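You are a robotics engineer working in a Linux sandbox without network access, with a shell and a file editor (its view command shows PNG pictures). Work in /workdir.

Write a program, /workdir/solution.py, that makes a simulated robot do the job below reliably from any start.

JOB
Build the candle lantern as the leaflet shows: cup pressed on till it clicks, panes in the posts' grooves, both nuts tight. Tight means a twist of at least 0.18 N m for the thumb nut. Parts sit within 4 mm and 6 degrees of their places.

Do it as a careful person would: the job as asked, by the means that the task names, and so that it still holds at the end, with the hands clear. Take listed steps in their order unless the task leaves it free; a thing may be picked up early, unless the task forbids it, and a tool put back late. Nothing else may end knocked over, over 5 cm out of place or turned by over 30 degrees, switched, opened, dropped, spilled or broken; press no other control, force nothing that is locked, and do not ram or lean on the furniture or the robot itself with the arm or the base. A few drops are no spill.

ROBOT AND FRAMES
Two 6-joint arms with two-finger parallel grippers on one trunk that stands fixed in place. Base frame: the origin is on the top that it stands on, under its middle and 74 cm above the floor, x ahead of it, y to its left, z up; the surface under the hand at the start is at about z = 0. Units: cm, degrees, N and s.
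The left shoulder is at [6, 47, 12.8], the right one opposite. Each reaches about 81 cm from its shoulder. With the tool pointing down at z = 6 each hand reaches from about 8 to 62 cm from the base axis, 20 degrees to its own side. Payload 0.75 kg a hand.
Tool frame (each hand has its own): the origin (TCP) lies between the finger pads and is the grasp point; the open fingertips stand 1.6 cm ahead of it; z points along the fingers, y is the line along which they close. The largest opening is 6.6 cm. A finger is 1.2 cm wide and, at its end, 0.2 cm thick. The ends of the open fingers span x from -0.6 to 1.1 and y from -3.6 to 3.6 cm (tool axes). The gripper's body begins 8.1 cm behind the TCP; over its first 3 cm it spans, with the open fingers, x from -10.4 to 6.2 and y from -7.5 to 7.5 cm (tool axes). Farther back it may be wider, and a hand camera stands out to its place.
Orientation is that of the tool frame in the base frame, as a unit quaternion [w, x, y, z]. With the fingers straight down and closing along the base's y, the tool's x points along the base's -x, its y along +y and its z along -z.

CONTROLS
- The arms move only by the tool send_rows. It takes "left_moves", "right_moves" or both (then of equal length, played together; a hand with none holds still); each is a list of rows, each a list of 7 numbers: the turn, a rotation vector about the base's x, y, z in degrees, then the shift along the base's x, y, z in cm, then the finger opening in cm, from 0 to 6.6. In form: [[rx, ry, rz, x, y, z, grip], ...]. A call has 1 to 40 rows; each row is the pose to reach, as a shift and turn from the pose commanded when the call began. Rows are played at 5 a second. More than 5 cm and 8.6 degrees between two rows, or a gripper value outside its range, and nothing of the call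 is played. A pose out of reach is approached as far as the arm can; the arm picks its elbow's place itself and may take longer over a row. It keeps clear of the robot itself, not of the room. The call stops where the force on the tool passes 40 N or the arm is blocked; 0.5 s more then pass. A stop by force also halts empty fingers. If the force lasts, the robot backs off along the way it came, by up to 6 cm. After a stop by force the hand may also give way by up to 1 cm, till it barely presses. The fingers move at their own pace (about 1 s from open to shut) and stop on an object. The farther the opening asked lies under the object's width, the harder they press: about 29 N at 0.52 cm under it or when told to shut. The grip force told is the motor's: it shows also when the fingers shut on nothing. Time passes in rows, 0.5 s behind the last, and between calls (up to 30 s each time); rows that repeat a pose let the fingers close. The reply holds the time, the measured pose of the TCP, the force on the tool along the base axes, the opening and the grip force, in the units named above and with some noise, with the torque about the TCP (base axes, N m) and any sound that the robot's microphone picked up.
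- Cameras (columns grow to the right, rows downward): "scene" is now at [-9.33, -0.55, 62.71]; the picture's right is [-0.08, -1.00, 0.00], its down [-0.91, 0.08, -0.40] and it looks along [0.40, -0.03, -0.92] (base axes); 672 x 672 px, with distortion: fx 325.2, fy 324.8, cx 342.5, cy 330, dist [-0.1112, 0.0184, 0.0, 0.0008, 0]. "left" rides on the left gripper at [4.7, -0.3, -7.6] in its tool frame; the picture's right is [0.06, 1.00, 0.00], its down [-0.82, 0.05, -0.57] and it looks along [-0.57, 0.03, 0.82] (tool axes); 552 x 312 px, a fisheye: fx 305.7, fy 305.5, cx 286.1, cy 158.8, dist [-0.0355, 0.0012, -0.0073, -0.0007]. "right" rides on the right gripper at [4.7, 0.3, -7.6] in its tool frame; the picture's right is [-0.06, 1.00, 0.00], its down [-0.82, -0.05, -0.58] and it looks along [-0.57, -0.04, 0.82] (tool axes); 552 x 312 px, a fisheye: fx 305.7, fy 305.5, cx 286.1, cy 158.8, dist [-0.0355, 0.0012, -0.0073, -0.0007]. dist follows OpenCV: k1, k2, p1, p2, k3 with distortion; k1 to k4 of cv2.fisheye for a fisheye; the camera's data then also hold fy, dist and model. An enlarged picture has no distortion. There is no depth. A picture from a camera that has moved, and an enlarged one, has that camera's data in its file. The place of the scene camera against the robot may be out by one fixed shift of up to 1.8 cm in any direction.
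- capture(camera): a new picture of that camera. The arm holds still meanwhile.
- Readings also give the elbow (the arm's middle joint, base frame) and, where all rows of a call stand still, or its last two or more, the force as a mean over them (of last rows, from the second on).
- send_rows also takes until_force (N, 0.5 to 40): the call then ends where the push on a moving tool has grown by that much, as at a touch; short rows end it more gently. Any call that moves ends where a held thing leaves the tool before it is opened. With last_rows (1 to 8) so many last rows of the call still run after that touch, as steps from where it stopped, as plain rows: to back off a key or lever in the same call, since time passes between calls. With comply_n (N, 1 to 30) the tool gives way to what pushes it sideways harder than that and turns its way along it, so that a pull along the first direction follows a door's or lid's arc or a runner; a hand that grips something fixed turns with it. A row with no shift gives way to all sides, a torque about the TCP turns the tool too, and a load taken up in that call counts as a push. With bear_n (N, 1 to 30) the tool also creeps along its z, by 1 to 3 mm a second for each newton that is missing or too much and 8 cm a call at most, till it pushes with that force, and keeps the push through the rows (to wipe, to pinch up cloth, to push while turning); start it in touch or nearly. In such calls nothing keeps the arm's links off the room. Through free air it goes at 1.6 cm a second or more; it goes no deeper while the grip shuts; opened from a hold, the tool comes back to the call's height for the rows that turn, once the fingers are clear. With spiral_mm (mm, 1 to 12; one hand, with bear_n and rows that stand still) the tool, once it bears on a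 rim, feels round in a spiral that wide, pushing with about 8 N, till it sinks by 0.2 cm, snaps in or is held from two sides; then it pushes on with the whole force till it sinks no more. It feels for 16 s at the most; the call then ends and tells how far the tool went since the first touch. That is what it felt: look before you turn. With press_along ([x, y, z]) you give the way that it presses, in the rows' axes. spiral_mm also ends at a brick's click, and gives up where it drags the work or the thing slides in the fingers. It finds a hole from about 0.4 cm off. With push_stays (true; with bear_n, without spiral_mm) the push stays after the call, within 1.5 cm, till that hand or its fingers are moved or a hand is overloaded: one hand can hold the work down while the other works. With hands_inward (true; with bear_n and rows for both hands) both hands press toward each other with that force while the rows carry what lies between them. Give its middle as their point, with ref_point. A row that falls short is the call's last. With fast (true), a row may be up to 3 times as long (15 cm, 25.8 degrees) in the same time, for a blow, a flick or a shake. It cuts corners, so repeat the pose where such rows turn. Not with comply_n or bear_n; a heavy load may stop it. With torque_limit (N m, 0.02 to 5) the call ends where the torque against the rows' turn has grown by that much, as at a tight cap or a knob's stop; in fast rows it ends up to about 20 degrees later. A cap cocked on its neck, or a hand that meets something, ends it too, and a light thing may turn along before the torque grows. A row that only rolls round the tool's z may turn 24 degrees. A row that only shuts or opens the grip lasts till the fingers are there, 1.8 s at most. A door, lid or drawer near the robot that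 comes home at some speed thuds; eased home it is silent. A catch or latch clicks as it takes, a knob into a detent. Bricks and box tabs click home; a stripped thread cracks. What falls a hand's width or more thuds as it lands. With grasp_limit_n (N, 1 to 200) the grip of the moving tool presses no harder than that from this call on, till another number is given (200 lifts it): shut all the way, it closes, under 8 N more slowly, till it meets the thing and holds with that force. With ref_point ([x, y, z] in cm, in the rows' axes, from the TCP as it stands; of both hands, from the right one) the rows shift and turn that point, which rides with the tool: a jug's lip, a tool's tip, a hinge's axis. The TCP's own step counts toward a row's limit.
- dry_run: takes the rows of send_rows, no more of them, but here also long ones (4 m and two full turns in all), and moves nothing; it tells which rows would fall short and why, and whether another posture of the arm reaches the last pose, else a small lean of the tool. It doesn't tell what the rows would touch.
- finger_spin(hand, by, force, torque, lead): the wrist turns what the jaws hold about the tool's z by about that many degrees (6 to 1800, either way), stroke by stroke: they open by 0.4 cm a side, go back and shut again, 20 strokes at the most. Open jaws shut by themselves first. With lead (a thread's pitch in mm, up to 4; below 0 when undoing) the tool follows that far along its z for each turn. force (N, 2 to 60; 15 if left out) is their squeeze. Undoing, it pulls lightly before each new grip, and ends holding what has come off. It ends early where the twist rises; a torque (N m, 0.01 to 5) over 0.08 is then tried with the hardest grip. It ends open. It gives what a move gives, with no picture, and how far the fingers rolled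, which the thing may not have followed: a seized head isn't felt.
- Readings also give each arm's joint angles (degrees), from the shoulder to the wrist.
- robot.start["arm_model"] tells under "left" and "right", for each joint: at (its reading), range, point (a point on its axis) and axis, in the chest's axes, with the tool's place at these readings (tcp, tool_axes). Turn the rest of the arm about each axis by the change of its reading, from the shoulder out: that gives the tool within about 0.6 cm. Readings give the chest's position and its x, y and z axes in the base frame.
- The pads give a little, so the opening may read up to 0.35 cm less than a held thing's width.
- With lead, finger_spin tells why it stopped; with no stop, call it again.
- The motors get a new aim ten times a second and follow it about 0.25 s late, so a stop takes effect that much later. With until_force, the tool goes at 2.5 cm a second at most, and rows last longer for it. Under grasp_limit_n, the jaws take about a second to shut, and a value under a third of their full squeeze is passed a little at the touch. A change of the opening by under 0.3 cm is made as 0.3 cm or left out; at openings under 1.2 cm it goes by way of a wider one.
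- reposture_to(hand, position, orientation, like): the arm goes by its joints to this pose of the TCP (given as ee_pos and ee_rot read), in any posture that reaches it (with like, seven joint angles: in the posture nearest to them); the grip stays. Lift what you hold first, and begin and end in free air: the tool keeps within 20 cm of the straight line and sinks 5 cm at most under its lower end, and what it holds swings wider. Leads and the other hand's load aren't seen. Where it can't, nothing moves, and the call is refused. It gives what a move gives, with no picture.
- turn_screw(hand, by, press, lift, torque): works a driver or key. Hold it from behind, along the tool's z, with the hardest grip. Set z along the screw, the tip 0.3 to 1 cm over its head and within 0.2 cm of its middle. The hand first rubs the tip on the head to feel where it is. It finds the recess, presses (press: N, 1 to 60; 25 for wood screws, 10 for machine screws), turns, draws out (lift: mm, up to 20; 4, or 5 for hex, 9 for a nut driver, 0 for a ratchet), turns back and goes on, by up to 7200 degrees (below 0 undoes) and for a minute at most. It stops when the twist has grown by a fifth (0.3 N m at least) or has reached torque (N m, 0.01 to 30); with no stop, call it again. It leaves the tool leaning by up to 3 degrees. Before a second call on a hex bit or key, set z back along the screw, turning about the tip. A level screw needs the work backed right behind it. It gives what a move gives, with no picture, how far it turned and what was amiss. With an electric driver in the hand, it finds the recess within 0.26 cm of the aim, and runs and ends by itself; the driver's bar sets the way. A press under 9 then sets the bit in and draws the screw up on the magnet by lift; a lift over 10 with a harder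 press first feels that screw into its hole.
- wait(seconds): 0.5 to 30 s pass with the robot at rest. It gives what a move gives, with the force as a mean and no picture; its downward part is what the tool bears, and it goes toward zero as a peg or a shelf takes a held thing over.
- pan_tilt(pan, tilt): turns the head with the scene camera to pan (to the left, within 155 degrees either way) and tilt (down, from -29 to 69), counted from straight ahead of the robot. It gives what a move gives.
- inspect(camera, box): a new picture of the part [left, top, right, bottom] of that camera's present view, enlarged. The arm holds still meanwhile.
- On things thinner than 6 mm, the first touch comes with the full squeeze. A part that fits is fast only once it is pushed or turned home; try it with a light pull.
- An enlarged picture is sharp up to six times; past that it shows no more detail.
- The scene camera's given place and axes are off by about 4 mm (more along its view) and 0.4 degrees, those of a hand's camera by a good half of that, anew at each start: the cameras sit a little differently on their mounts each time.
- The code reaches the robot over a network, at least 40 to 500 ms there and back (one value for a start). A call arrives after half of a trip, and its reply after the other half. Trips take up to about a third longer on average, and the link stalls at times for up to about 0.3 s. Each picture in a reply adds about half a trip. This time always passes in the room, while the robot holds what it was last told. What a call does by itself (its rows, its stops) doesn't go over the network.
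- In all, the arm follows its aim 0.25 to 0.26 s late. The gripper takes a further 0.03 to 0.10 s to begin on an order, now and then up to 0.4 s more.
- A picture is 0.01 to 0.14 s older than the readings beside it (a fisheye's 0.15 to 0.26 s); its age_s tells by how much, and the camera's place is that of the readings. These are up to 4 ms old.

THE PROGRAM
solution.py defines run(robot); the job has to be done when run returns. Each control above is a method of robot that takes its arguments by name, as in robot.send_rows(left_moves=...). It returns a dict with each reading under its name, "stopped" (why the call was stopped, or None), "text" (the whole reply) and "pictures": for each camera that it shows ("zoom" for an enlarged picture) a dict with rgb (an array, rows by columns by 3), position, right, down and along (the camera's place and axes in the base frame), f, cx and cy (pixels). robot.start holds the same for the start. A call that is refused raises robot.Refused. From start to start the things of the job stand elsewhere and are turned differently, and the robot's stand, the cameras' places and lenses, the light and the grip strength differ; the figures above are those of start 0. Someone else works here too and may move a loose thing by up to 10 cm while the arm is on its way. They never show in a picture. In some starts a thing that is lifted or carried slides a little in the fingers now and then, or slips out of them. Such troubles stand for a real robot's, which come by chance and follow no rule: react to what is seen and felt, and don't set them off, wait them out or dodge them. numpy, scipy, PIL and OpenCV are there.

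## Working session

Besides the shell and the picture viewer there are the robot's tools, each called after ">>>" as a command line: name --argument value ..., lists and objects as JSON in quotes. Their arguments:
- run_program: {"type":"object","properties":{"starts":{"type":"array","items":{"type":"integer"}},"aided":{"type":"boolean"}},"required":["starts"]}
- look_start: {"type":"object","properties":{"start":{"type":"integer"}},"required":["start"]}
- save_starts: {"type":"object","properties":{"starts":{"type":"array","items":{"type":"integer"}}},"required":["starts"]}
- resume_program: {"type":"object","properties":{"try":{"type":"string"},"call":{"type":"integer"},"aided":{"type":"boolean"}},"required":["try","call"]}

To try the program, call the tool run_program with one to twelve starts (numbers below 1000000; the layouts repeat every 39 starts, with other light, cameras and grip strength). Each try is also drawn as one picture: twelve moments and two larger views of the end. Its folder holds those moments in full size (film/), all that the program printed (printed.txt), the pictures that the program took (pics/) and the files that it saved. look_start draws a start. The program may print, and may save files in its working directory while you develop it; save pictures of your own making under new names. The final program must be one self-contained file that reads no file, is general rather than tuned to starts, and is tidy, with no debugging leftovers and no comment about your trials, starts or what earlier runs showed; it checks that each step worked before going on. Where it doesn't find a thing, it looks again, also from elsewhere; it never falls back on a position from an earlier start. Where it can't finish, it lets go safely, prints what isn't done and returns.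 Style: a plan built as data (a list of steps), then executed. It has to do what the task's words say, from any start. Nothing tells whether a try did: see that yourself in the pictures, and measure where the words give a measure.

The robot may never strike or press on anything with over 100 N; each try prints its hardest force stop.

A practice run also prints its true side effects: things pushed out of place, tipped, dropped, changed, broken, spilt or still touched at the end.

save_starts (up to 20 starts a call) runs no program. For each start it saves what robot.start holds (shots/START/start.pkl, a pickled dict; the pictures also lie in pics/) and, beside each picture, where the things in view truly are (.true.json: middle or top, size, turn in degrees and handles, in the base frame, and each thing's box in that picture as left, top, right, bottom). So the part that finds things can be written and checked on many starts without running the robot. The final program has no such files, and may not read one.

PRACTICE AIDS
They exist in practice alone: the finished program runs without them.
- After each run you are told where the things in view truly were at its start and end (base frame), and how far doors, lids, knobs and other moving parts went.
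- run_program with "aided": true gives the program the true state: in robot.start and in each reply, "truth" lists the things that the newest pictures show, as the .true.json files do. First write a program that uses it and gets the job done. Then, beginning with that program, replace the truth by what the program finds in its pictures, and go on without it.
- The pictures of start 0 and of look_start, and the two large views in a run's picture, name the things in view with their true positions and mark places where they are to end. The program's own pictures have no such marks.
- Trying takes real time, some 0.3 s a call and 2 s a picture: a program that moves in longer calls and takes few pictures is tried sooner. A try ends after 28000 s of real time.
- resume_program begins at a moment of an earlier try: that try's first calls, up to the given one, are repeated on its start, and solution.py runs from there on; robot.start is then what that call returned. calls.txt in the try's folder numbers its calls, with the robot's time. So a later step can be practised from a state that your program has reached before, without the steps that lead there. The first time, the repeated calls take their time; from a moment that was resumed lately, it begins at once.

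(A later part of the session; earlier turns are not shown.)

>>> resume_program --try "084_start191" --call 356 --aided true

```text
start 191: the program ran to its end; ended at 762 s after 103 calls; force stops 0; side effects: none; picture: runs/088_start191/film.png
truly, at the start (base frame, cm): lantern base middle [44.0, 1.9, 9.5], turned -84.0 degrees; beeswax candle middle [30.3, 1.3, 3.5], turned 127.0 degrees; corner post middle [42.5, 40.4, 8.5], turned -90.0 degrees; glass pane middle [40.5, -14.4, 7.0], turned 0.0 degrees; corner post middle [42.5, 34.8, 8.5], turned 0.0 degrees; glass pane middle [40.5, -19.4, 7.0], turned 0.0 degrees; corner post middle [42.5, 29.2, 8.5], turned -90.0 degrees; glass pane middle [40.5, -24.6, 7.0], turned 0.0 degrees; corner post middle [42.5, 23.6, 8.5], turned 180.0 degrees; glass pane middle [40.5, -29.4, 7.0], turned 0.0 degrees; top frame middle [13.6, 25.1, 0.8], turned -26.0 degrees; copper hood middle [26.4, -6.9, 2.8], turned 172.0 degrees; strap handle middle [25.9, -33.5, 3.8], turned -95.0 degrees; candle cup middle [30.9, 11.2, 1.7], turned -69.0 degrees; thumb nut middle [41.6, -39.2, 0.8], turned -79.0 degrees; thumb nut middle [5.9, -28.2, 0.8], turned 150.0 degrees
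truly, at the end (base frame, cm): lantern base middle [18.7, -6.4, 9.5], turned -148.0 degrees; beeswax candle middle [18.7, -6.4, 7.1], turned 84.0 degrees; corner post middle [12.0, -4.9, 8.7], turned -58.0 degrees; glass pane middle [40.5, -14.4, 7.0], turned 0.0 degrees; corner post middle [20.2, 0.2, 8.7], turned -148.0 degrees; glass pane middle [40.5, -19.4, 7.0], turned 0.0 degrees; corner post middle [25.3, -7.9, 8.7], turned 122.0 degrees; glass pane middle [40.5, -24.6, 7.0], turned 0.0 degrees; corner post middle [17.2, -13.0, 8.7], turned 32.0 degrees; glass pane middle [22.8, -3.9, 8.7], turned 122.0 degrees; top frame middle [13.6, 25.1, 0.8], turned -26.0 degrees; copper hood middle [19.5, -25.4, 2.8], turned 158.0 degrees; strap handle middle [25.9, -33.5, 3.8], turned -95.0 degrees; candle cup middle [18.7, -6.4, 3.9], turned -159.0 degrees; thumb nut middle [41.6, -39.2, 0.8], turned -79.0 degrees; thumb nut middle [5.9, -28.2, 0.8], turned 150.0 degrees
free after 0
True
```

```bash
cd /workdir && cp final.py solution.py; d=$(ls -d runs/088*); echo $d; cut -c1-190 $d/log.txt | head -40; head -14 $d/raw.txt | cut -c1-150
```

```text
runs/088_start191
[357 589s] EXTRA ['left hand out of reach, approached as far as the arm can: row 1 (row 1: the arm would meet the other arm; short by 1.2 cm and 1.0 degrees)'] ['left hand out of reach, appr
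[358 590s] EXTRA ['left hand out of reach, approached as far as the arm can: row 1 (row 1: the arm would meet the other arm; short by 1.3 cm and 1.0 degrees)'] ['left hand out of reach, appr
[360 592s] EXTRA ['left hand out of reach, approached as far as the arm can: row 1 (row 1: the arm would meet the other arm; short by 1.3 cm and 1.0 degrees)'] ['left hand out of reach, appr
[370 616s] still frame 0.98 1.0 [-0.01  0.01]
[370 616s] still base 0.74 1.0 [-0.13  0.07]
[370 616s] still post rack 0.89 0.82 [-0.03  0.  ]
[370 616s] still pane rack 0.67 1.0 [-0.06 -0.12]
[370 616s] still hood 0.9 1.0 [-0.   -0.02]
[370 616s] still strap 0.84 1.0 [-0.07  0.04]
[370 616s] still nut 0.95 1.0 [0. 0.]
[370 616s] still nut 0.9 1.0 [ 0.   -0.01]
[373 620s] AUDIT base 0.87/260 cup 0.71/53 candle 0.82/47 post 0.84/282 post 0.85/228 post 0.78/195 post 0.77/242
[373 620s] CARRY 0.7 [19. -7.] 30.0 -105 1.5 [(0, 35), (0, 35)] []
[376 628s] look l OK base 0.83/330 cup 0.70/87 candle 0.74/68 post 0.81/326 | hand [-0.07  0.03  0.06  0.04 -0.05 -0.03] | base [-0.13  0.06 -0.    0.    0.    0.37] 0.7s
[379 635s] look r OK base 0.86/345 cup 0.66/53 candle 0.82/61 post 0.85/396 | hand [ 0.02 -0.03 -0.08  0.02 -0.   -0.02] | base [-0.01  0.    0.    0.    0.    0.01] 0.8s
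[381 635s] look l OK base 0.83/331 cup 0.66/88 candle 0.77/68 post 0.82/325 | hand [-0.02  0.01  0.02  0.05 -0.02 -0.02] | base [ 0.  0. -0.  0.  0.  0.] 0.7s
[386 642s] look r OK base 0.85/334 cup 0.66/53 candle 0.81/60 post 0.85/397 | hand [-0.    0.01  0.01  0.02  0.01 -0.01] | base [-0.  0. -0.  0.  0. -0.] 0.7s
[399 670s] look - OK base 0.87/276 cup 0.69/88 candle 0.77/46 post 0.62/214 | hand  | base [-0.44  0.57 -0.   -0.    0.    1.69] 0.5s
[404 683s] AUDIT base 0.89/277 cup 0.63/87 candle 0.75/48 post 0.75/216 post 0.79/259 post 0.77/210 post 0.70/175
[404 683s] WAY pane 2 right 3.5
[406 687s] look r OK pane 0.84/65 pane r 0.48/75 | hand [-0.   -0.02 -0.03  0.02  0.03  0.01] | pane [-0.    0.01  0.   -0.85 -0.19 -0.08] | pane rack [ 0.03  0.1   0.   -0.   -0.   -0.06] 0
[410 692s] look r OK pane 0.93/75 pane r 0.42/72 | hand [ 0.01 -0.   -0.02  0.01  0.    0.01] | pane [-0.    0.    0.01 -0.02 -0.02  0.14] | pane rack [-0.01 -0.    0.   -0.   -0.   -0.  ] 0
[420 711s] INHAND pane sunk 0.06 [ 0.02 -0.02  0.04 -0.03  0.35  0.4 ] 0.81
[423 714s] look r OK pane 0.85/175 base 0.86/350 cup 0.64/107 candle 0.79/66 | hand [-0.06 -0.    0.01 -0.05  0.01  0.06] | pane [-0.01  0.02  0.06  0.   -0.08  0.02] | base [-0.01 -0.01 -0.
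[426 717s] look r OK pane 0.85/173 base 0.87/363 cup 0.66/107 candle 0.81/68 | hand [-0.02  0.01 -0.02 -0.03 -0.03 -0.  ] | pane [ 0.   -0.01  0.01  0.01  0.01  0.01] | base [-0. -0. -0. -0.
[428 722s] entry 14.5 -0.13792483603011618 [ 0.05 -0.12 13.91 -0.35 -0.02  0.14]
[431 723s] look r OK pane 0.86/169 base 0.86/372 cup 0.67/111 candle 0.81/71 | hand [-0.    0.   -0.01 -0.02 -0.04  0.  ] | pane [ 0.   -0.01  0.01  0.01 -0.02  0.02] | base [ 0.  0. -0. -0.
[434 729s] entry 13.0 0.022710012307125993 [-0.15  0.03 12.57  0.18 -0.08  0.17]
[436 729s] swung 0.02 0.84 [-0.01  0.    0.    0.01 -0.09 -0.06]
[455 757s] seated 0.09661129773683863 [0.03 0.03 0.1  0.25 0.12 0.04]
[459 762s] look r OK pane 0.93/132 base 0.86/389 cup 0.67/139 candle 0.77/88 | hand [ 0.01  0.02 -0.04 -0.02  0.02  0.07] | pane [-0.01 -0.04 -0.05  0.14 -0.02  0.05] | base [ 0.   -0.   -0.
[459 762s] DONE pane 2 [ 0.02 -0.    0.05  0.39  0.1  -0.1 ]
357 588.9 send_rows 4 l [40.06, 5.2, 17.76] 1.54 0.2 [0.8, 0.1, 1.0] [0.0, 0.11, 0.02] 1.53 1798939615
358 589.8 send_rows 7 l [40.06, 5.2, 17.75] 1.54 0.0 [1.4, -0.4, 1.0] [-0.02, 0.1, 0.03] 1.53 1798939618
359 590.8 send_rows 2 l [39.59, 5.74, 18.38] 1.54 0.0 [1.0, -0.9, -5.8] [-0.19, -0.06, 0.0] 1.53 1798939621
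360 591.6 send_rows 7 l [39.27, 5.44, 18.31] 1.54 0.0 [9.4, -11.3, 2.7] [0.13, 0.19, -0.01] 1.53 1798939624
361 592.7 send_rows 2 l [38.9, 6.33, 19.44] 1.54 0.0 [0.8, -0.5, -5.1] [-0.21, -0.07, 0.01] 1.53 1798939628
362 594.7 send_rows 7 l [37.44, 6.55, 20.83] 1.54 0.2 [1.3, -0.9, -5.4] [-0.21, -0.04, 0.02] 1.53 1798939634
363 596.8 send_rows 7 l [36.87, 6.94, 22.65] 1.54 0.1 [1.1, -0.2, -5.5] [-0.23, -0.07, -0.01] 1.53 1798939641
364 598.2 send_rows 4 r [26.42, 17.14, 19.14] 1.5 0.1 [1.2, 8.3, 3.2] [-0.21, 0.03, -0.18] 1.51 1798939643
365 600.3 send_rows 7 r [24.85, 16.16, 19.68] 1.5 0.0 [2.6, 19.5, -0.1] [0.24, 0.07, 0.12] 1.51 1798939646
366 602.3 send_rows 7 r [23.76, 15.11, 20.74] 1.5 0.1 [3.3, 18.0, 0.6] [0.19, 0.1, 0.17] 1.51 1798939647
367 607.4 send_rows 22 l [27.3, 47.24, 39.32] 1.54 0.0 [6.3, -0.1, 7.3] [-0.1, -0.23, -0.03] 1.53 1798939650
368 613.9 send_rows 29 r [33.39, -43.5, 37.97] 1.5 0.1 [8.0, 1.7, 5.7] [-0.03, -0.28, -0.03] 1.51 1798939654
369 616.0 send_rows 7 r [27.04, -47.02, 38.27] 1.5 0.1 [6.8, 0.8, 6.7] [-0.08, -0.27, -0.07] 1.51 1798939656
371 618.1 send_rows 4 l [27.26, 47.35, 39.23] 2.53 0.1 [-2.3, -0.8, -2.7] [-0.03, 0.05, 0.06] 2.54 1798939658
```

```bash
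cd /workdir && python3 build.py && cp final.py solution.py && cp final.py final_089.py && rm -rf src_bak11 && cp -r src src_bak11; grep -c "log(\|spy(\|truth\|open(" solution.py
```

```text
3137 lines; long: []
0
```

>>> run_program --starts '[199,200,201,202,203,204,205,206,207,208,209,210]'

```text
start 199: the program ran to its end; ended at 2005 s after 1133 calls; force stops 0; side effects: none; picture: runs/089_start199/film.png
truly, at the start (base frame, cm): lantern base middle [38.7, 10.0, 9.5], turned -90.0 degrees; beeswax candle middle [15.6, 2.0, 3.5], turned 65.0 degrees; corner post middle [47.5, 45.4, 8.5], turned -90.0 degrees; glass pane middle [45.5, -9.4, 7.0], turned 0.0 degrees; corner post middle [47.5, 39.8, 8.5], turned 0.0 degrees; glass pane middle [45.5, -14.4, 7.0], turned 0.0 degrees; corner post middle [47.5, 34.2, 8.5], turned -90.0 degrees; glass pane middle [45.5, -19.6, 7.0], turned 0.0 degrees; corner post middle [47.5, 28.6, 8.5], turned 180.0 degrees; glass pane middle [45.5, -24.4, 7.0], turned 0.0 degrees; top frame middle [24.0, 32.5, 0.8], turned -82.0 degrees; copper hood middle [15.5, -34.1, 2.8], turned -116.0 degrees; strap handle middle [36.9, -2.7, 3.8], turned 0.0 degrees; candle cup middle [32.5, -9.2, 1.7], turned -95.0 degrees; thumb nut middle [28.1, 17.6, 0.8], turned -47.0 degrees; thumb nut middle [26.1, -17.5, 0.8], turned 49.0 degrees
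truly, at the end (base frame, cm): lantern base middle [19.8, -6.6, 9.5], turned -147.0 degrees; beeswax candle middle [19.7, -6.7, 7.1], turned 26.0 degrees; corner post middle [21.2, 0.1, 8.7], turned -147.0 degrees; glass pane middle [15.8, -9.1, 8.7], turned 123.0 degrees; corner post middle [18.4, -13.3, 8.7], turned 33.0 degrees; glass pane middle [22.5, -10.6, 8.7], turned 33.0 degrees; corner post middle [13.1, -5.2, 8.7], turned -57.0 degrees; glass pane middle [17.2, -2.5, 8.7], turned 33.0 degrees; corner post middle [26.5, -8.0, 8.7], turned 123.0 degrees; glass pane middle [23.8, -3.9, 8.7], turned 123.0 degrees; top frame middle [19.8, -6.5, 16.0], turned -147.0 degrees; copper hood middle [19.8, -6.5, 18.8], turned -57.0 degrees; strap handle middle [19.8, -6.6, 20.6], turned 34.0 degrees; candle cup middle [19.8, -6.6, 3.9], turned -136.0 degrees; thumb nut middle [12.7, -11.3, 17.9], turned -133.0 degrees; thumb nut middle [26.9, -2.0, 17.9], turned -51.0 degrees
put the top frame on: there is no room to put the frame down
put the top frame on: there is no room to put the frame down
the lantern is built

start 200: the program ran to its end; ended at 1987 s after 1123 calls; force stops 0; side effects: none; picture: runs/089_start200/film.png
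truly, at the start (base frame, cm): lantern base middle [31.1, -0.7, 9.5], turned -163.0 degrees; beeswax candle middle [14.0, -1.1, 3.5], turned 154.0 degrees; corner post middle [42.5, 30.4, 8.5], turned -90.0 degrees; glass pane middle [40.5, -24.4, 7.0], turned 0.0 degrees; corner post middle [42.5, 24.8, 8.5], turned 0.0 degrees; glass pane middle [40.5, -29.4, 7.0], turned 0.0 degrees; corner post middle [42.5, 19.2, 8.5], turned -90.0 degrees; glass pane middle [40.5, -34.6, 7.0], turned 0.0 degrees; corner post middle [42.5, 13.6, 8.5], turned 180.0 degrees; glass pane middle [40.5, -39.4, 7.0], turned 0.0 degrees; top frame middle [13.7, 26.9, 0.8], turned -157.0 degrees; copper hood middle [24.9, -26.6, 2.8], turned 123.0 degrees; strap handle middle [29.8, -45.3, 3.8], turned -92.0 degrees; candle cup middle [12.7, -19.2, 1.7], turned 74.0 degrees; thumb nut middle [24.4, -13.4, 0.8], turned 17.0 degrees; thumb nut middle [43.1, -49.9, 0.8], turned 27.0 degrees
truly, at the end (base frame, cm): lantern base middle [16.2, -5.8, 9.5], turned -141.0 degrees; beeswax candle middle [16.2, -5.8, 7.1], turned 117.0 degrees; corner post middle [23.0, -6.5, 8.7], turned 129.0 degrees; glass pane middle [12.5, -8.8, 8.7], turned 129.0 degrees; corner post middle [15.5, -12.6, 8.7], turned 38.0 degrees; glass pane middle [19.3, -9.5, 8.7], turned 39.0 degrees; corner post middle [9.4, -5.2, 8.7], turned -49.0 degrees; glass pane middle [13.2, -2.0, 8.7], turned 39.0 degrees; corner post middle [16.9, 0.9, 8.7], turned -141.0 degrees; glass pane middle [19.9, -2.7, 8.7], turned 129.0 degrees; top frame middle [16.2, -5.9, 16.0], turned -141.0 degrees; copper hood middle [16.3, -6.0, 18.8], turned 129.0 degrees; strap handle middle [16.3, -5.9, 20.6], turned -141.0 degrees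; candle cup middle [16.2, -5.8, 3.9], turned 83.0 degrees; thumb nut middle [9.6, -11.2, 17.9], turned -84.0 degrees; thumb nut middle [22.8, -0.5, 17.9], turned 97.0 degrees
put the top frame on: the frame is not where it was
put the strap on: a corner of the strap has caught
put the strap on: a corner of the strap has caught
the lantern is built

start 201: the program ran to its end; ended at 1716 s after 1071 calls; force stops 0; side effects: none; picture: runs/089_start201/film.png
truly, at the start (base frame, cm): lantern base middle [27.8, -1.3, 9.5], turned -66.0 degrees; beeswax candle middle [-0.2, -20.8, 3.5], turned -116.0 degrees; corner post middle [37.5, 35.4, 8.5], turned -90.0 degrees; glass pane middle [35.5, -19.4, 7.0], turned 0.0 degrees; corner post middle [37.5, 29.8, 8.5], turned 0.0 degrees; glass pane middle [35.5, -24.4, 7.0], turned 0.0 degrees; corner post middle [37.5, 24.2, 8.5], turned -90.0 degrees; glass pane middle [35.5, -29.6, 7.0], turned 0.0 degrees; corner post middle [37.5, 18.6, 8.5], turned 180.0 degrees; glass pane middle [35.5, -34.4, 7.0], turned 0.0 degrees; top frame middle [12.9, 28.6, 0.8], turned -163.0 degrees; copper hood middle [9.3, -9.0, 2.8], turned 21.0 degrees; strap handle middle [27.0, -42.6, 3.8], turned 156.0 degrees; candle cup middle [10.5, 9.7, 1.7], turned -143.0 degrees; thumb nut middle [6.3, -27.2, 0.8], turned 90.0 degrees; thumb nut middle [21.7, -28.0, 0.8], turned 59.0 degrees
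truly, at the end (base frame, cm): lantern base middle [17.9, -5.2, 9.5], turned -137.0 degrees; beeswax candle middle [17.9, -5.3, 7.1], turned 137.0 degrees; corner post middle [17.7, -12.0, 8.7], turned 43.0 degrees; glass pane middle [14.5, -8.5, 8.7], turned 133.0 degrees; corner post middle [11.1, -5.0, 8.7], turned -46.0 degrees; glass pane middle [21.2, -8.6, 8.7], turned 44.0 degrees; corner post middle [24.6, -5.4, 8.7], turned 134.0 degrees; glass pane middle [14.6, -1.6, 8.7], turned 44.0 degrees; corner post middle [18.0, 1.6, 8.7], turned -137.0 degrees; glass pane middle [21.3, -1.8, 8.7], turned 134.0 degrees; top frame middle [17.8, -5.2, 16.0], turned 43.0 degrees; copper hood middle [17.7, -5.1, 18.8], turned -47.0 degrees; strap handle middle [17.7, -5.2, 20.6], turned -137.0 degrees; candle cup middle [17.9, -5.2, 3.9], turned 141.0 degrees; thumb nut middle [24.0, 0.6, 17.9], turned -147.0 degrees; thumb nut middle [11.7, -11.0, 17.9], turned 30.0 degrees
the lantern is built

start 202: the program ran to its end; ended at 1997 s after 1104 calls; force stops 0; side effects: none; picture: runs/089_start202/film.png
truly, at the start (base frame, cm): lantern base middle [39.5, 10.0, 9.5], turned -90.0 degrees; beeswax candle middle [28.2, 3.4, 3.5], turned 130.0 degrees; corner post middle [47.5, 45.4, 8.5], turned -90.0 degrees; glass pane middle [45.5, -9.4, 7.0], turned 0.0 degrees; corner post middle [47.5, 39.8, 8.5], turned 0.0 degrees; glass pane middle [45.5, -14.4, 7.0], turned 0.0 degrees; corner post middle [47.5, 34.2, 8.5], turned -90.0 degrees; glass pane middle [45.5, -19.6, 7.0], turned 0.0 degrees; corner post middle [47.5, 28.6, 8.5], turned 180.0 degrees; glass pane middle [45.5, -24.4, 7.0], turned 0.0 degrees; top frame middle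 [31.4, 37.2, 0.8], turned 106.0 degrees; copper hood middle [31.4, -6.8, 2.8], turned 27.0 degrees; strap handle middle [24.5, -17.7, 3.8], turned -18.0 degrees; candle cup middle [24.5, 20.3, 1.7], turned -65.0 degrees; thumb nut middle [55.3, 5.6, 0.8], turned -42.0 degrees; thumb nut middle [41.9, -37.6, 0.8], turned 64.0 degrees
truly, at the end (base frame, cm): lantern base middle [15.7, -5.6, 9.5], turned -137.0 degrees; beeswax candle middle [15.6, -5.6, 7.1], turned 84.0 degrees; corner post middle [8.9, -5.4, 8.7], turned -47.0 degrees; glass pane middle [12.2, -8.8, 8.7], turned 134.0 degrees; corner post middle [15.9, 1.2, 8.7], turned -137.0 degrees; glass pane middle [19.0, -9.1, 8.7], turned 43.0 degrees; corner post middle [15.5, -12.4, 8.7], turned 44.0 degrees; glass pane middle [12.4, -2.0, 8.7], turned 44.0 degrees; corner post middle [22.5, -5.8, 8.7], turned 133.0 degrees; glass pane middle [19.1, -2.3, 8.7], turned 133.0 degrees; top frame middle [15.6, -5.6, 16.0], turned 43.0 degrees; copper hood middle [15.5, -5.5, 18.8], turned 43.0 degrees; strap handle middle [15.6, -5.6, 20.6], turned 44.0 degrees; candle cup middle [15.7, -5.6, 3.9], turned -81.0 degrees; thumb nut middle [9.5, -11.4, 17.9], turned -62.0 degrees; thumb nut middle [21.9, 0.2, 17.9], turned 36.0 degrees
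slide pane 1 in: the hood is not where it was
slide pane 4 in: the pane does not sit right
the lantern is built

start 203: the program ran to its end; ended at 1738 s after 971 calls; force stops 0; side effects: none; picture: runs/089_start203/film.png
truly, at the start (base frame, cm): lantern base middle [41.4, 2.2, 9.5], turned -98.0 degrees; beeswax candle middle [30.4, -26.3, 3.5], turned 69.0 degrees; corner post middle [42.5, 35.4, 8.5], turned -90.0 degrees; glass pane middle [40.5, -19.4, 7.0], turned 0.0 degrees; corner post middle [42.5, 29.8, 8.5], turned 0.0 degrees; glass pane middle [40.5, -24.4, 7.0], turned 0.0 degrees; corner post middle [42.5, 24.2, 8.5], turned -90.0 degrees; glass pane middle [40.5, -29.6, 7.0], turned 0.0 degrees; corner post middle [42.5, 18.6, 8.5], turned 180.0 degrees; glass pane middle [40.5, -34.4, 7.0], turned 0.0 degrees; top frame middle [13.2, 23.2, 0.8], turned 71.0 degrees; copper hood middle [6.1, -22.1, 2.8], turned 36.0 degrees; strap handle middle [23.8, -19.6, 3.8], turned -93.0 degrees; candle cup middle [24.4, -0.4, 1.7], turned -106.0 degrees; thumb nut middle [31.3, -15.7, 0.8], turned -24.0 degrees; thumb nut middle [48.0, -22.0, 0.8], turned -43.0 degrees
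truly, at the end (base frame, cm): lantern base middle [15.8, -5.7, 9.5], turned -134.0 degrees; beeswax candle middle [15.8, -5.7, 7.1], turned 114.0 degrees; corner post middle [22.6, -5.6, 8.7], turned 136.0 degrees; glass pane middle [12.5, -9.3, 8.7], turned 136.0 degrees; corner post middle [15.9, -12.5, 8.7], turned 46.0 degrees; glass pane middle [19.3, -9.0, 8.7], turned 45.0 degrees; corner post middle [9.0, -5.8, 8.7], turned -44.0 degrees; glass pane middle [12.4, -2.4, 8.7], turned 46.0 degrees; corner post middle [15.6, 1.1, 8.7], turned -134.0 degrees; glass pane middle [19.1, -2.3, 8.7], turned 136.0 degrees; top frame middle [15.8, -5.7, 16.0], turned 46.0 degrees; copper hood middle [15.7, -5.7, 18.8], turned -44.0 degrees; strap handle middle [15.8, -5.7, 20.6], turned -135.0 degrees; candle cup middle [15.8, -5.7, 3.9], turned -120.0 degrees; thumb nut middle [21.7, 0.4, 17.9], turned -42.0 degrees; thumb nut middle [9.8, -11.8, 17.9], turned -160.0 degrees
the lantern is built

start 204: the program ran to its end; ended at 1963 s after 1029 calls; force stops 0; side effects: none; picture: runs/089_start204/film.png
truly, at the start (base frame, cm): lantern base middle [37.6, 9.2, 9.5], turned -95.0 degrees; beeswax candle middle [23.2, 15.1, 3.5], turned -57.0 degrees; corner post middle [47.5, 45.4, 8.5], turned -90.0 degrees; glass pane middle [45.5, -9.4, 7.0], turned 0.0 degrees; corner post middle [47.5, 39.8, 8.5], turned 0.0 degrees; glass pane middle [45.5, -14.4, 7.0], turned 0.0 degrees; corner post middle [47.5, 34.2, 8.5], turned -90.0 degrees; glass pane middle [45.5, -19.6, 7.0], turned 0.0 degrees; corner post middle [47.5, 28.6, 8.5], turned 180.0 degrees; glass pane middle [45.5, -24.4, 7.0], turned 0.0 degrees; top frame middle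 [22.6, 29.6, 0.8], turned 175.0 degrees; copper hood middle [30.7, -15.8, 2.8], turned 91.0 degrees; strap handle middle [7.3, -13.2, 3.8], turned -6.0 degrees; candle cup middle [12.8, 10.2, 1.7], turned -124.0 degrees; thumb nut middle [50.4, -1.3, 0.8], turned 175.0 degrees; thumb nut middle [21.8, -20.2, 0.8], turned 23.0 degrees
truly, at the end (base frame, cm): lantern base middle [16.0, -5.9, 9.5], turned -135.0 degrees; beeswax candle middle [16.0, -5.9, 7.1], turned -88.0 degrees; corner post middle [15.9, -12.7, 8.7], turned 43.0 degrees; glass pane middle [12.7, -9.3, 8.7], turned 135.0 degrees; corner post middle [16.0, 0.9, 8.7], turned -135.0 degrees; glass pane middle [19.4, -9.3, 8.7], turned 44.0 degrees; corner post middle [9.2, -5.9, 8.7], turned -45.0 degrees; glass pane middle [12.7, -2.5, 8.7], turned 45.0 degrees; corner post middle [22.8, -5.9, 8.7], turned 135.0 degrees; glass pane middle [19.4, -2.4, 8.7], turned 134.0 degrees; top frame middle [16.0, -6.0, 16.0], turned 44.0 degrees; copper hood middle [16.0, -6.0, 18.8], turned 134.0 degrees; strap handle middle [16.0, -6.0, 20.6], turned -135.0 degrees; candle cup middle [16.0, -5.9, 3.9], turned -138.0 degrees; thumb nut middle [9.9, -11.9, 17.9], turned -6.0 degrees; thumb nut middle [22.0, 0.1, 17.9], turned 174.0 degrees
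the lantern is built

start 205: the program ran to its end; ended at 1742 s after 1013 calls; force stops 0; side effects: none; picture: runs/089_start205/film.png
truly, at the start (base frame, cm): lantern base middle [26.9, 5.8, 9.5], turned -163.0 degrees; beeswax candle middle [19.5, -25.1, 3.5], turned 160.0 degrees; corner post middle [47.5, 35.4, 8.5], turned -90.0 degrees; glass pane middle [45.5, -19.4, 7.0], turned 0.0 degrees; corner post middle [47.5, 29.8, 8.5], turned 0.0 degrees; glass pane middle [45.5, -24.4, 7.0], turned 0.0 degrees; corner post middle [47.5, 24.2, 8.5], turned -90.0 degrees; glass pane middle [45.5, -29.6, 7.0], turned 0.0 degrees; corner post middle [47.5, 18.6, 8.5], turned 180.0 degrees; glass pane middle [45.5, -34.4, 7.0], turned 0.0 degrees; top frame middle [25.1, 36.8, 0.8], turned 55.0 degrees; copper hood middle [31.4, -23.6, 2.8], turned -161.0 degrees; strap handle middle [55.8, -25.5, 3.8], turned -90.0 degrees; candle cup middle [48.4, 2.8, 1.7], turned -167.0 degrees; thumb nut middle [22.8, -30.6, 0.8], turned 29.0 degrees; thumb nut middle [41.5, -12.6, 0.8], turned 129.0 degrees
truly, at the end (base frame, cm): lantern base middle [15.6, -5.0, 9.5], turned -139.0 degrees; beeswax candle middle [15.6, -4.9, 7.1], turned -173.0 degrees; corner post middle [22.4, -5.4, 8.7], turned 131.0 degrees; glass pane middle [12.0, -8.1, 8.7], turned 131.0 degrees; corner post middle [15.2, -11.8, 8.7], turned 41.0 degrees; glass pane middle [18.8, -8.5, 8.7], turned 42.0 degrees; corner post middle [8.8, -4.5, 8.7], turned -49.0 degrees; glass pane middle [12.5, -1.4, 8.7], turned 42.0 degrees; corner post middle [16.0, 1.8, 8.7], turned -139.0 degrees; glass pane middle [19.1, -1.7, 8.7], turned 131.0 degrees; top frame middle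 [15.6, -5.0, 16.0], turned -139.0 degrees; copper hood middle [15.6, -5.0, 18.8], turned -139.0 degrees; strap handle middle [15.7, -5.0, 20.6], turned -139.0 degrees; candle cup middle [15.6, -5.0, 3.9], turned 84.0 degrees; thumb nut middle [22.0, 0.6, 17.9], turned 65.0 degrees; thumb nut middle [9.2, -10.6, 17.9], turned -97.0 degrees
the lantern is built

start 206: the program ran to its end; ended at 1726 s after 1056 calls; force stops 0; side effects: none; picture: runs/089_start206/film.png
truly, at the start (base frame, cm): lantern base middle [46.0, -2.7, 9.5], turned -114.0 degrees; beeswax candle middle [22.6, -26.3, 3.5], turned 9.0 degrees; corner post middle [47.5, 35.4, 8.5], turned -90.0 degrees; glass pane middle [45.5, -19.4, 7.0], turned 0.0 degrees; corner post middle [47.5, 29.8, 8.5], turned 0.0 degrees; glass pane middle [45.5, -24.4, 7.0], turned 0.0 degrees; corner post middle [47.5, 24.2, 8.5], turned -90.0 degrees; glass pane middle [45.5, -29.6, 7.0], turned 0.0 degrees; corner post middle [47.5, 18.6, 8.5], turned 180.0 degrees; glass pane middle [45.5, -34.4, 7.0], turned 0.0 degrees; top frame middle [25.9, 28.9, 0.8], turned -74.0 degrees; copper hood middle [18.7, -1.3, 2.8], turned 105.0 degrees; strap handle middle [46.3, -45.3, 3.8], turned 167.0 degrees; candle cup middle [41.0, 16.8, 1.7], turned -16.0 degrees; thumb nut middle [30.1, -15.5, 0.8], turned -128.0 degrees; thumb nut middle [57.2, -21.2, 0.8], turned 1.0 degrees
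truly, at the end (base frame, cm): lantern base middle [15.9, -5.9, 9.5], turned -138.0 degrees; beeswax candle middle [15.9, -5.9, 7.1], turned -38.0 degrees; corner post middle [16.2, 0.8, 8.7], turned -139.0 degrees; glass pane middle [12.3, -9.3, 8.7], turned 132.0 degrees; corner post middle [15.6, -12.7, 8.7], turned 42.0 degrees; glass pane middle [19.1, -9.5, 8.7], turned 42.0 degrees; corner post middle [9.1, -5.6, 8.7], turned -49.0 degrees; glass pane middle [12.7, -2.3, 8.7], turned 42.0 degrees; corner post middle [22.7, -6.3, 8.7], turned 132.0 degrees; glass pane middle [19.4, -2.7, 8.7], turned 132.0 degrees; top frame middle [15.9, -6.0, 16.0], turned -138.0 degrees; copper hood middle [15.8, -6.0, 18.8], turned 132.0 degrees; strap handle middle [16.0, -5.9, 20.6], turned -138.0 degrees; candle cup middle [15.9, -5.9, 3.9], turned -3.0 degrees; thumb nut middle [22.2, -0.2, 17.9], turned -62.0 degrees; thumb nut middle [9.6, -11.6, 17.9], turned 178.0 degrees
the lantern is built

start 207: the program ran to its end; ended at 988 s after 665 calls; force stops 0; side effects: none; picture: runs/089_start207/film.png
truly, at the start (base frame, cm): lantern base middle [45.1, 6.5, 9.5], turned 92.0 degrees; beeswax candle middle [31.2, 6.3, 3.5], turned 87.0 degrees; corner post middle [47.5, 45.4, 8.5], turned -90.0 degrees; glass pane middle [45.5, -9.4, 7.0], turned 0.0 degrees; corner post middle [47.5, 39.8, 8.5], turned 0.0 degrees; glass pane middle [45.5, -14.4, 7.0], turned 0.0 degrees; corner post middle [47.5, 34.2, 8.5], turned -90.0 degrees; glass pane middle [45.5, -19.6, 7.0], turned 0.0 degrees; corner post middle [47.5, 28.6, 8.5], turned 180.0 degrees; glass pane middle [45.5, -24.4, 7.0], turned 0.0 degrees; top frame middle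 [32.8, 35.4, 0.8], turned 81.0 degrees; copper hood middle [26.6, -1.8, 2.8], turned -171.0 degrees; strap handle middle [54.6, -21.1, 3.8], turned -95.0 degrees; candle cup middle [30.5, 17.9, 1.7], turned -3.0 degrees; thumb nut middle [32.5, -26.1, 0.8], turned -161.0 degrees; thumb nut middle [16.2, -24.7, 0.8], turned 143.0 degrees
truly, at the end (base frame, cm): lantern base middle [16.2, -6.1, 9.5], turned -135.0 degrees; beeswax candle middle [16.2, -6.2, 7.1], turned -93.0 degrees; corner post middle [23.0, -6.2, 8.7], turned 135.0 degrees; glass pane middle [12.7, -9.5, 8.7], turned 135.0 degrees; corner post middle [16.1, -12.9, 8.7], turned 45.0 degrees; glass pane middle [19.6, -9.6, 8.7], turned 44.0 degrees; corner post middle [9.4, -6.1, 8.7], turned -47.0 degrees; glass pane middle [12.9, -2.6, 8.7], turned 44.0 degrees; corner post middle [16.3, 0.7, 8.7], turned -135.0 degrees; glass pane middle [19.6, -2.9, 8.7], turned 134.0 degrees; top frame middle [16.1, -6.1, 16.0], turned 44.0 degrees; copper hood middle [16.0, -6.2, 18.8], turned -136.0 degrees; strap handle middle [54.6, -21.1, 3.8], turned -95.0 degrees; candle cup middle [16.2, -6.1, 3.9], turned 133.0 degrees; thumb nut middle [32.5, -26.1, 0.8], turned -161.0 degrees; thumb nut middle [16.2, -24.7, 0.8], turned 143.0 degrees
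put the strap on: there is no way to move the strap
put the strap on: there is no way to move the strap
put the strap on: there is no way to move the strap
put the strap on: there is no way to move the strap
put the strap on: there is no way to move the strap
put the strap on: there is no way to move the strap
put the strap on: there is no way to move the strap
put the strap on: there is no way to move the strap
put the strap on: there is no way to move the strap
put the strap on: there is no way to move the strap
not done: put the strap on; check the top; set nut 1 on its rod; set nut 2 on its rod; run nut 1 down; run nut 2 down; check the nuts; tighten the nuts; check the lantern

start 208: the program ran to its end; ended at 1938 s after 1137 calls; force stops 0; side effects: none; picture: runs/089_start208/film.png
truly, at the start (base frame, cm): lantern base middle [42.0, 5.3, 9.5], turned 59.0 degrees; beeswax candle middle [38.1, 34.1, 3.5], turned 36.0 degrees; corner post middle [42.5, 45.4, 8.5], turned -90.0 degrees; glass pane middle [40.5, -9.4, 7.0], turned 0.0 degrees; corner post middle [42.5, 39.8, 8.5], turned 0.0 degrees; glass pane middle [40.5, -14.4, 7.0], turned 0.0 degrees; corner post middle [42.5, 34.2, 8.5], turned -90.0 degrees; glass pane middle [40.5, -19.6, 7.0], turned 0.0 degrees; corner post middle [42.5, 28.6, 8.5], turned 180.0 degrees; glass pane middle [40.5, -24.4, 7.0], turned 0.0 degrees; top frame middle [24.3, 42.7, 0.8], turned 87.0 degrees; copper hood middle [10.3, -11.0, 2.8], turned -142.0 degrees; strap handle middle [26.4, -31.6, 3.8], turned 1.0 degrees; candle cup middle [25.7, -2.2, 1.7], turned -93.0 degrees; thumb nut middle [19.6, 4.4, 0.8], turned -51.0 degrees; thumb nut middle [31.0, -19.9, 0.8], turned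 89.0 degrees
truly, at the end (base frame, cm): lantern base middle [15.8, -5.8, 9.5], turned 43.0 degrees; beeswax candle middle [15.8, -5.9, 7.1], turned -56.0 degrees; corner post middle [22.6, -6.1, 8.7], turned 133.0 degrees; glass pane middle [12.3, -9.3, 8.7], turned 133.0 degrees; corner post middle [15.6, -12.7, 8.7], turned 43.0 degrees; glass pane middle [19.1, -9.4, 8.7], turned 43.0 degrees; corner post middle [9.0, -5.7, 8.7], turned -47.0 degrees; glass pane middle [12.5, -2.4, 8.7], turned 44.0 degrees; corner post middle [16.0, 0.9, 8.7], turned -138.0 degrees; glass pane middle [19.3, -2.6, 8.7], turned 134.0 degrees; top frame middle [15.8, -5.9, 16.0], turned -137.0 degrees; copper hood middle [15.8, -6.0, 18.8], turned -137.0 degrees; strap handle middle [15.8, -6.0, 20.6], turned 43.0 degrees; candle cup middle [15.8, -5.8, 3.9], turned -125.0 degrees; thumb nut middle [22.0, 0.0, 17.9], turned 17.0 degrees; thumb nut middle [9.6, -11.7, 17.9], turned -147.0 degrees
the lantern is built

start 209: the program ran to its end; ended at 1779 s after 1032 calls; force stops 0; side effects: none; picture: runs/089_start209/film.png
truly, at the start (base frame, cm): lantern base middle [46.4, 2.4, 9.5], turned 67.0 degrees; beeswax candle middle [17.0, -12.5, 3.5], turned 42.0 degrees; corner post middle [47.5, 35.4, 8.5], turned -90.0 degrees; glass pane middle [45.5, -19.4, 7.0], turned 0.0 degrees; corner post middle [47.5, 29.8, 8.5], turned 0.0 degrees; glass pane middle [45.5, -24.4, 7.0], turned 0.0 degrees; corner post middle [47.5, 24.2, 8.5], turned -90.0 degrees; glass pane middle [45.5, -29.6, 7.0], turned 0.0 degrees; corner post middle [47.5, 18.6, 8.5], turned 180.0 degrees; glass pane middle [45.5, -34.4, 7.0], turned 0.0 degrees;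 top frame middle [24.2, 30.1, 0.8], turned -44.0 degrees; copper hood middle [25.4, -28.8, 2.8], turned 88.0 degrees; strap handle middle [36.3, -45.9, 3.8], turned 179.0 degrees; candle cup middle [17.3, 10.2, 1.7], turned -54.0 degrees; thumb nut middle [31.7, -38.1, 0.8], turned 70.0 degrees; thumb nut middle [62.8, -18.4, 0.8], turned 119.0 degrees
truly, at the end (base frame, cm): lantern base middle [15.6, -6.3, 9.5], turned 45.0 degrees; beeswax candle middle [15.6, -6.4, 7.1], turned 43.0 degrees; corner post middle [22.4, -6.3, 8.7], turned 135.0 degrees; glass pane middle [12.3, -9.8, 8.7], turned 135.0 degrees; corner post middle [15.6, -13.1, 8.7], turned 45.0 degrees; glass pane middle [19.0, -9.8, 8.7], turned 45.0 degrees; corner post middle [8.9, -6.3, 8.7], turned -47.0 degrees; glass pane middle [12.3, -2.9, 8.7], turned 45.0 degrees; corner post middle [15.7, 0.5, 8.7], turned -135.0 degrees; glass pane middle [19.1, -3.0, 8.7], turned 136.0 degrees; top frame middle [15.6, -6.4, 16.0], turned -135.0 degrees; copper hood middle [15.6, -6.4, 18.8], turned 135.0 degrees; strap handle middle [15.6, -6.5, 20.6], turned -135.0 degrees; candle cup middle [15.6, -6.3, 3.9], turned -87.0 degrees; thumb nut middle [21.7, -0.3, 17.9], turned -177.0 degrees; thumb nut middle [9.6, -12.3, 17.9], turned -7.0 degrees
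the lantern is built

start 210: the program ran to its end; ended at 2232 s after 1112 calls; force stops 0; side effects: none; picture: runs/089_start210/film.png
truly, at the start (base frame, cm): lantern base middle [43.1, 9.0, 9.5], turned 100.0 degrees; beeswax candle middle [9.5, -16.7, 3.5], turned -107.0 degrees; corner post middle [42.5, 40.4, 8.5], turned -90.0 degrees; glass pane middle [40.5, -14.4, 7.0], turned 0.0 degrees; corner post middle [42.5, 34.8, 8.5], turned 0.0 degrees; glass pane middle [40.5, -19.4, 7.0], turned 0.0 degrees; corner post middle [42.5, 29.2, 8.5], turned -90.0 degrees; glass pane middle [40.5, -24.6, 7.0], turned 0.0 degrees; corner post middle [42.5, 23.6, 8.5], turned 180.0 degrees; glass pane middle [40.5, -29.4, 7.0], turned 0.0 degrees; top frame middle [19.0, 22.0, 0.8], turned 4.0 degrees; copper hood middle [22.6, -33.7, 2.8], turned -89.0 degrees; strap handle middle [17.7, 1.7, 3.8], turned -116.0 degrees; candle cup middle [34.1, 44.4, 1.7], turned -50.0 degrees; thumb nut middle [50.3, -17.1, 0.8], turned 63.0 degrees; thumb nut middle [30.0, -8.1, 0.8], turned -29.0 degrees
truly, at the end (base frame, cm): lantern base middle [16.0, -5.7, 9.5], turned 44.0 degrees; beeswax candle middle [16.0, -5.7, 7.1], turned -108.0 degrees; corner post middle [22.7, -5.8, 8.7], turned 134.0 degrees; glass pane middle [12.4, -9.0, 8.7], turned 134.0 degrees; corner post middle [15.8, -12.5, 8.7], turned 44.0 degrees; glass pane middle [19.3, -9.1, 8.7], turned 44.0 degrees; corner post middle [9.2, -5.6, 8.7], turned -45.0 degrees; glass pane middle [12.6, -2.3, 8.7], turned 44.0 degrees; corner post middle [16.1, 1.1, 8.7], turned -137.0 degrees; glass pane middle [19.3, -2.4, 8.7], turned 134.0 degrees; top frame middle [15.9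, -5.7, 16.0], turned -136.0 degrees; copper hood middle [15.9, -5.8, 18.8], turned -46.0 degrees; strap handle middle [15.9, -5.7, 20.6], turned -136.0 degrees; candle cup middle [16.0, -5.7, 3.9], turned -171.0 degrees; thumb nut middle [22.1, 0.2, 17.9], turned -43.0 degrees; thumb nut middle [9.9, -11.6, 17.9], turned -76.0 degrees
the lantern is built
```

```bash
cd /workdir; sed -n 196,272p src/k_move.py; sed -n 1,60p src/j_job.py; grep -n "STRAP *=" -A6 src/c_parts.py; grep -n "^class Kind" -A48 src/c_parts.py | cut -d- -f2-; grep -n "strap" runs/082_start168/log.txt | grep -v "look\|AUDIT\|still" | cut -c1-160 | head -20
```

```text
        self.rig.slide(arm, part.kind.clear_of(tool, spare), 1.0)

    def put_down(self, arm, goal):
        part = arm.held
        self.lower(arm, goal)
        self.release(arm)
        part.pose = shifted(goal, (part.place - goal[:3, 3]) * [1, 1, 0])
        self.spot(arm, part, 0.4)

    def spot_for(self, arm):
        """A pose on the table at which an arm can stand what it holds."""
        part, space = arm.held, self.space(arm, [arm.held])
        for spot in self.free_spots(part, arm):
            for turn in range(0, 360, max(90, part.kind.period)):
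                goal = spot @ flat(0, 0, turn) @ part.kind.resting(np.eye(3))
                if all(self.grip_cost(space, part.kind, goal @ grip, 3.5) < 3 for grip in (part.grip, inv(part.local))):
                    return goal
        raise Trouble(f"there is no room to put the {part.name} down")

    def grip_anew(self, arm):
        """Stand the held part on the table, and slide the eased fingers back to where they had gripped it."""
        part, rig = arm.held, self.rig
        self.lower(arm, self.spot_for(arm))
        tool = part.pose @ part.grip
        rig.grip([arm], 0.0, grasp_limit_n=1.5)
        try:
            rig.creep(arm, tool, step=0.4)
        finally:
            rig.grip([arm], 0.0, grasp_limit_n=200)
        part.local = inv(part.grip)
        rig.slide(arm, shifted(arm.hand.pose, 2.5 * Z), 0.8)

    # ------------------------------------------------------------ making room

    def free_spots(self, part, arm, keep_out=()):
        """Poses on the table where a part is in nobody's way and within an arm's easy reach, nearest first."""
        middle = 0.44 * self.other(self.glazier()).pedestal.place + 0.56 * self.glazier().pedestal.place + 10 * X
        places = np.mgrid[8:52:2.0, -50:50:2.0, 0:1].reshape(3, -1).T
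        reach = arm.linkage.stretch(places + (part.kind.height + 4) * Z)
        easy = (reach < 57.5) & (length((places - arm.linkage.shoulder)[:, :2]) > 24)
        crowding = (17 + part.shape.bounds[1][0] / 1.5 - length(places - middle)).clip(0)
        costs = length(places - part.place) + 8 * crowding + 3 * (reach - 53).clip(0)
        others = [(thing.shape.block_around if isinstance(thing, Part) else thing.shape, thing.pose)
                  for thing in self.things if thing not in (part, *self.rig.bodies())]
        others += [(BASE.shape.block_around, frame) for frame in keep_out]
        for place in places[easy][np.argsort(costs[easy])]:
            for turn in [0] if part.kind.round else (0, 45, 90, 135):
                frame = flat(*place[:2], yaw_of(part.pose) + turn)
                if self.sight.over_table(place, 8) and all(gap(part.shape.block_around, frame, *other) > 2.9
                                                           for other in others):
                    yield frame

    def shift(self, part, arm, keep_out=()):
        """Move a part to a free spot at which an arm can take it; keep_out are poses that the base will pass."""
        ways, tried = [], []
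        for goal in self.free_spots(part, arm, keep_out):
            if (all(length(goal[:3, 3] - place) > 3.5 for place in tried)
                    and self.takes(arm, part, goal, keep_out[-1] if keep_out else self.base.pose)):
                tried.append(goal[:3, 3])
                ways.append(self.way(part, goal, tilts=TILTS))
                if len(tried) == 20 or (cheapest(ways) and cheapest(ways).cost < 2 + len(tried) / 3):
                    break
        way = cheapest(ways)
        if not way:
            raise Trouble(f"there is no way to move the {part.name}")
        log('SHIFT', part.name, way.arm.side, round(way.cost, 1), part.place[:2].round(), way.goal[:2, 3])
        self.pick(way)
        self.put_down(way.arm, way.goal)

    # ------------------------------------------------------------ moving the base

    def look_at_base(self, arm):
        views = [self.sight.view(None, outline_points([self.base]))] + ([self.sight.view(arm)] if arm else [])
        if not self.sight.measure(arm, views, self.family(self.base), [on_table(self.base, 0.4, 1.5)]):
            raise Trouble("the base is not where it should be")

    def carry_base(self, carry):


# ---------------------------------------------------------------- knowing the table

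PARKED = np.array([0.0, -20.0, 80.0, 0.0, 120.0, 0.0])


def bearing_of(arm, place):
    outward = place - arm.linkage.shoulder
    return np.degrees(np.arctan2(outward[1], outward[0]))


class Workshop:
    """The robot, and what it knows of the table."""

    def __init__(self, robot):
        self.rig = Rig(robot)
        self.left, self.right = self.arms = self.rig.arms
        self.things = [*self.rig.bodies(), *[arm.pedestal for arm in self.arms]]
        self.sight = Sight(self.rig, self.things)
        self.things.append(Body("mast", mast_shape(self.sight.head.place)))
        self.kit = [Part(kind) for kind in LARGE + SMALL]
        self.kit += [Part(*item, rack) for rack in self.kit for item in rack.kind.stock]
        self.deck, self.base, self.post_rack, self.pane_rack = self.kit[:4]

    def parts(self, *kinds):
        """The parts whose places are known."""
        return [part for part in self.kit if part in self.things and (part.kind in kinds or not kinds)]

    def missing(self, *kinds):
        return [part for part in self.kit
                if part not in self.things and part.parent is None and (part.kind in kinds or not kinds)]

    def family(self, part):
        return [part, *[other for other in self.kit if other is not part and other.rides_on(part)]]

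    def forget(self, part):
        part.lost = True
        self.things[:] = [thing for thing in self.things if not thing.rides_on(part)]

    def doubt(self, part):
        """Have a part hunted for that does not lie as it seemed to."""
        self.forget(part)
        part.attach(None)
        part.home, part.askew = None, True

    def other(self, arm):
        return self.right if arm is self.left else self.left

    def arm_by(self, thing):
        return min(self.arms, key=lambda arm: length(thing.place - arm.linkage.shoulder))

    def glazier(self):
        """The arm by the pane rack, which also does most of the steps after the panes."""
        return self.arm_by(self.pane_rack)

    def space(self, arm, without=(), also=(), **options):
        return Space(arm, [thing for thing in (*self.things, *also) if thing not in without], **options)

    def go(self, arm, joints, stride=3.5):
199:STRAP = Kind("strap", strap_shape(), 180, 1.8, [(0, 0, 7.5)], 180, 0.75, "black", falls=(91.5,),
200-             low_holds=product([(5.2, 0, 3), (-5.2, 0, 3)], (90, 270)))
201-NUT = Kind("nut", nut_shape(), 15, 2.54, [(0, 0, 1.1)], depth=0.95, falls=(41, 90, 180))
202-POST_RACK = Kind("post rack", rack_shape(2.17, 11.0, 2.0), 180,
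203-                 stock=[(CORNER_POST, flat(0, 5.6 * k - 8.4, z=2.0)) for k in range(4)])
204-PANE_RACK = Kind("pane rack", rack_shape(5.2, 10.0, 2.73), 180, tint="glassy",
205-                 stock=[(GLASS, flat(0, 5.0 * k - 7.5, z=0.5)) for k in range(4)])
154:class Kind:
    """A kind of part: its shape, the turn that leaves it looking the same, and how it is gripped."""

    def __init__(self, name, shape, period, width=0.0, points=(), every=15, depth=0.0, tint="warm",
                 falls=(), low_holds=(), end_over=None, stock=()):
        self.name, self.shape, self.period, self.width, self.depth = name, shape, period, width, depth
        self.tint, self.stock = tint, stock  # of a rack: the kind and the pose of each part in it
        self.leans = (0, *falls)             # of its axis as it stands, and as it may lie after a fall
        self.points = np.array(points, float)
        self.holds = list(product(self.points, range(0, 360, every)))
        self.low_holds = list(low_holds)     # further points and headings, for when it lies
        self.flips = [np.eye(4)]             # turns end over end that leave it the same
        if end_over is not None:
            self.flips.append(pose(2 * shape.bounds[0], rot(180 * unit(end_over))))
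        self.round = period == 15
        self.opening = min(width + (2.0 if width > 1 else 0.95), WIDE)
        self.height = shape.cloud[:, 2].max()
        self.point = np.array([PAD, 0, depth])  # where the hand holds it, in the tool's frame
        self.overlap = self.height - points[0][2] - depth + 1.6 if points else 0.0  # of the fingers and the part

    def grips(self, tilt, lying=False):
        """Poses of the tool in the part's frame."""
        return [pose(point, hand_down(heading, tilt)) @ pose(-self.point)
                for point, heading in self.holds + self.low_holds * lying]

    def width_in(self, grip):
        return BAND if self is STRAP and abs(grip[0, 1]) > 0.5 else self.width

    def resting(self, axes):
        """Its pose at the origin when it rests on the table, turned that way."""
        return pose(-(self.shape.cloud @ axes[2]).min() * Z, axes)

    def clear_of(self, tool, spare=0.8):
        """The tool drawn back from a grip until the fingertips are off the part."""
        return tool @ pose(-(self.overlap + spare) * Z)


BASE = Kind("base", base_shape(), 180)
CUP = Kind("cup", cup_shape(), 15, 2.82, [(0, 0, 2.4)], depth=0.5, falls=(114, 180))
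CANDLE = Kind("candle", candle_shape(), 15, 2.1, [(0, 0, 5.6)], depth=0.3, falls=(90,))
CORNER_POST = Kind("post", post_shape(), 360, 2.18, [(0, 0, 11.3)], 90, falls=(90,),
                   low_holds=product([(0, 0, 8.5)], range(0, 360, 90)), end_over=X + Y)
GLASS = Kind("pane", pane_shape(), 180, 0.3, [(0, 0, 10.0)], 180, tint="green", end_over=X)
TOP_FRAME = Kind("frame", frame_shape(), 180, 3.8, [(0, 4.9, 0.9), (0, -4.9, 0.9)], 180, 0.95)
HOOD = Kind("hood", hood_shape(), 90, 3.24, [(0, 0, 4.6)], depth=0.4, falls=(120,))
STRAP = Kind("strap", strap_shape(), 180, 1.8, [(0, 0, 7.5)], 180, 0.75, "black", falls=(91.5,),
             low_holds=product([(5.2, 0, 3), (-5.2, 0, 3)], (90, 270)))
NUT = Kind("nut", nut_shape(), 15, 2.54, [(0, 0, 1.1)], depth=0.95, falls=(41, 90, 180))
POST_RACK = Kind("post rack", rack_shape(2.17, 11.0, 2.0), 180,
20:[11 8s] strap 0 0.62 0.42 [67.26 -8.  ] -6.0
21:[12 8s]    close strap 0 0.31 [67.28 -6.93]
62:[45 93s] strap 0 0.72 0.43 [70.5  -8.01] -5.0
63:[46 93s]    close strap 0 0.33 [70.57 -6.91]
64:[48 98s] strap 0 0.59 0.56 [ 54.4  -20.99] 85.0
65:[49 98s]    close strap 0 0.56 [ 54.46 -20.98]
72:[49 98s]    map strap (54.46 -20.98 0.00 y85.0 l0.0)
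281:[745 1217s] ===== put the strap on  cpu 79 rss 233 10:59
282:[745 1217s] WAY strap right 1.1
285:[763 1249s] INHAND strap sunk -0.05 [-0.03  0.08 -0.14 -0.83  1.28  0.17] 0.69
292:[787 1280s] DONE strap [ 0.06 -0.08  0.11 -0.17  0.6  -0.26]
```

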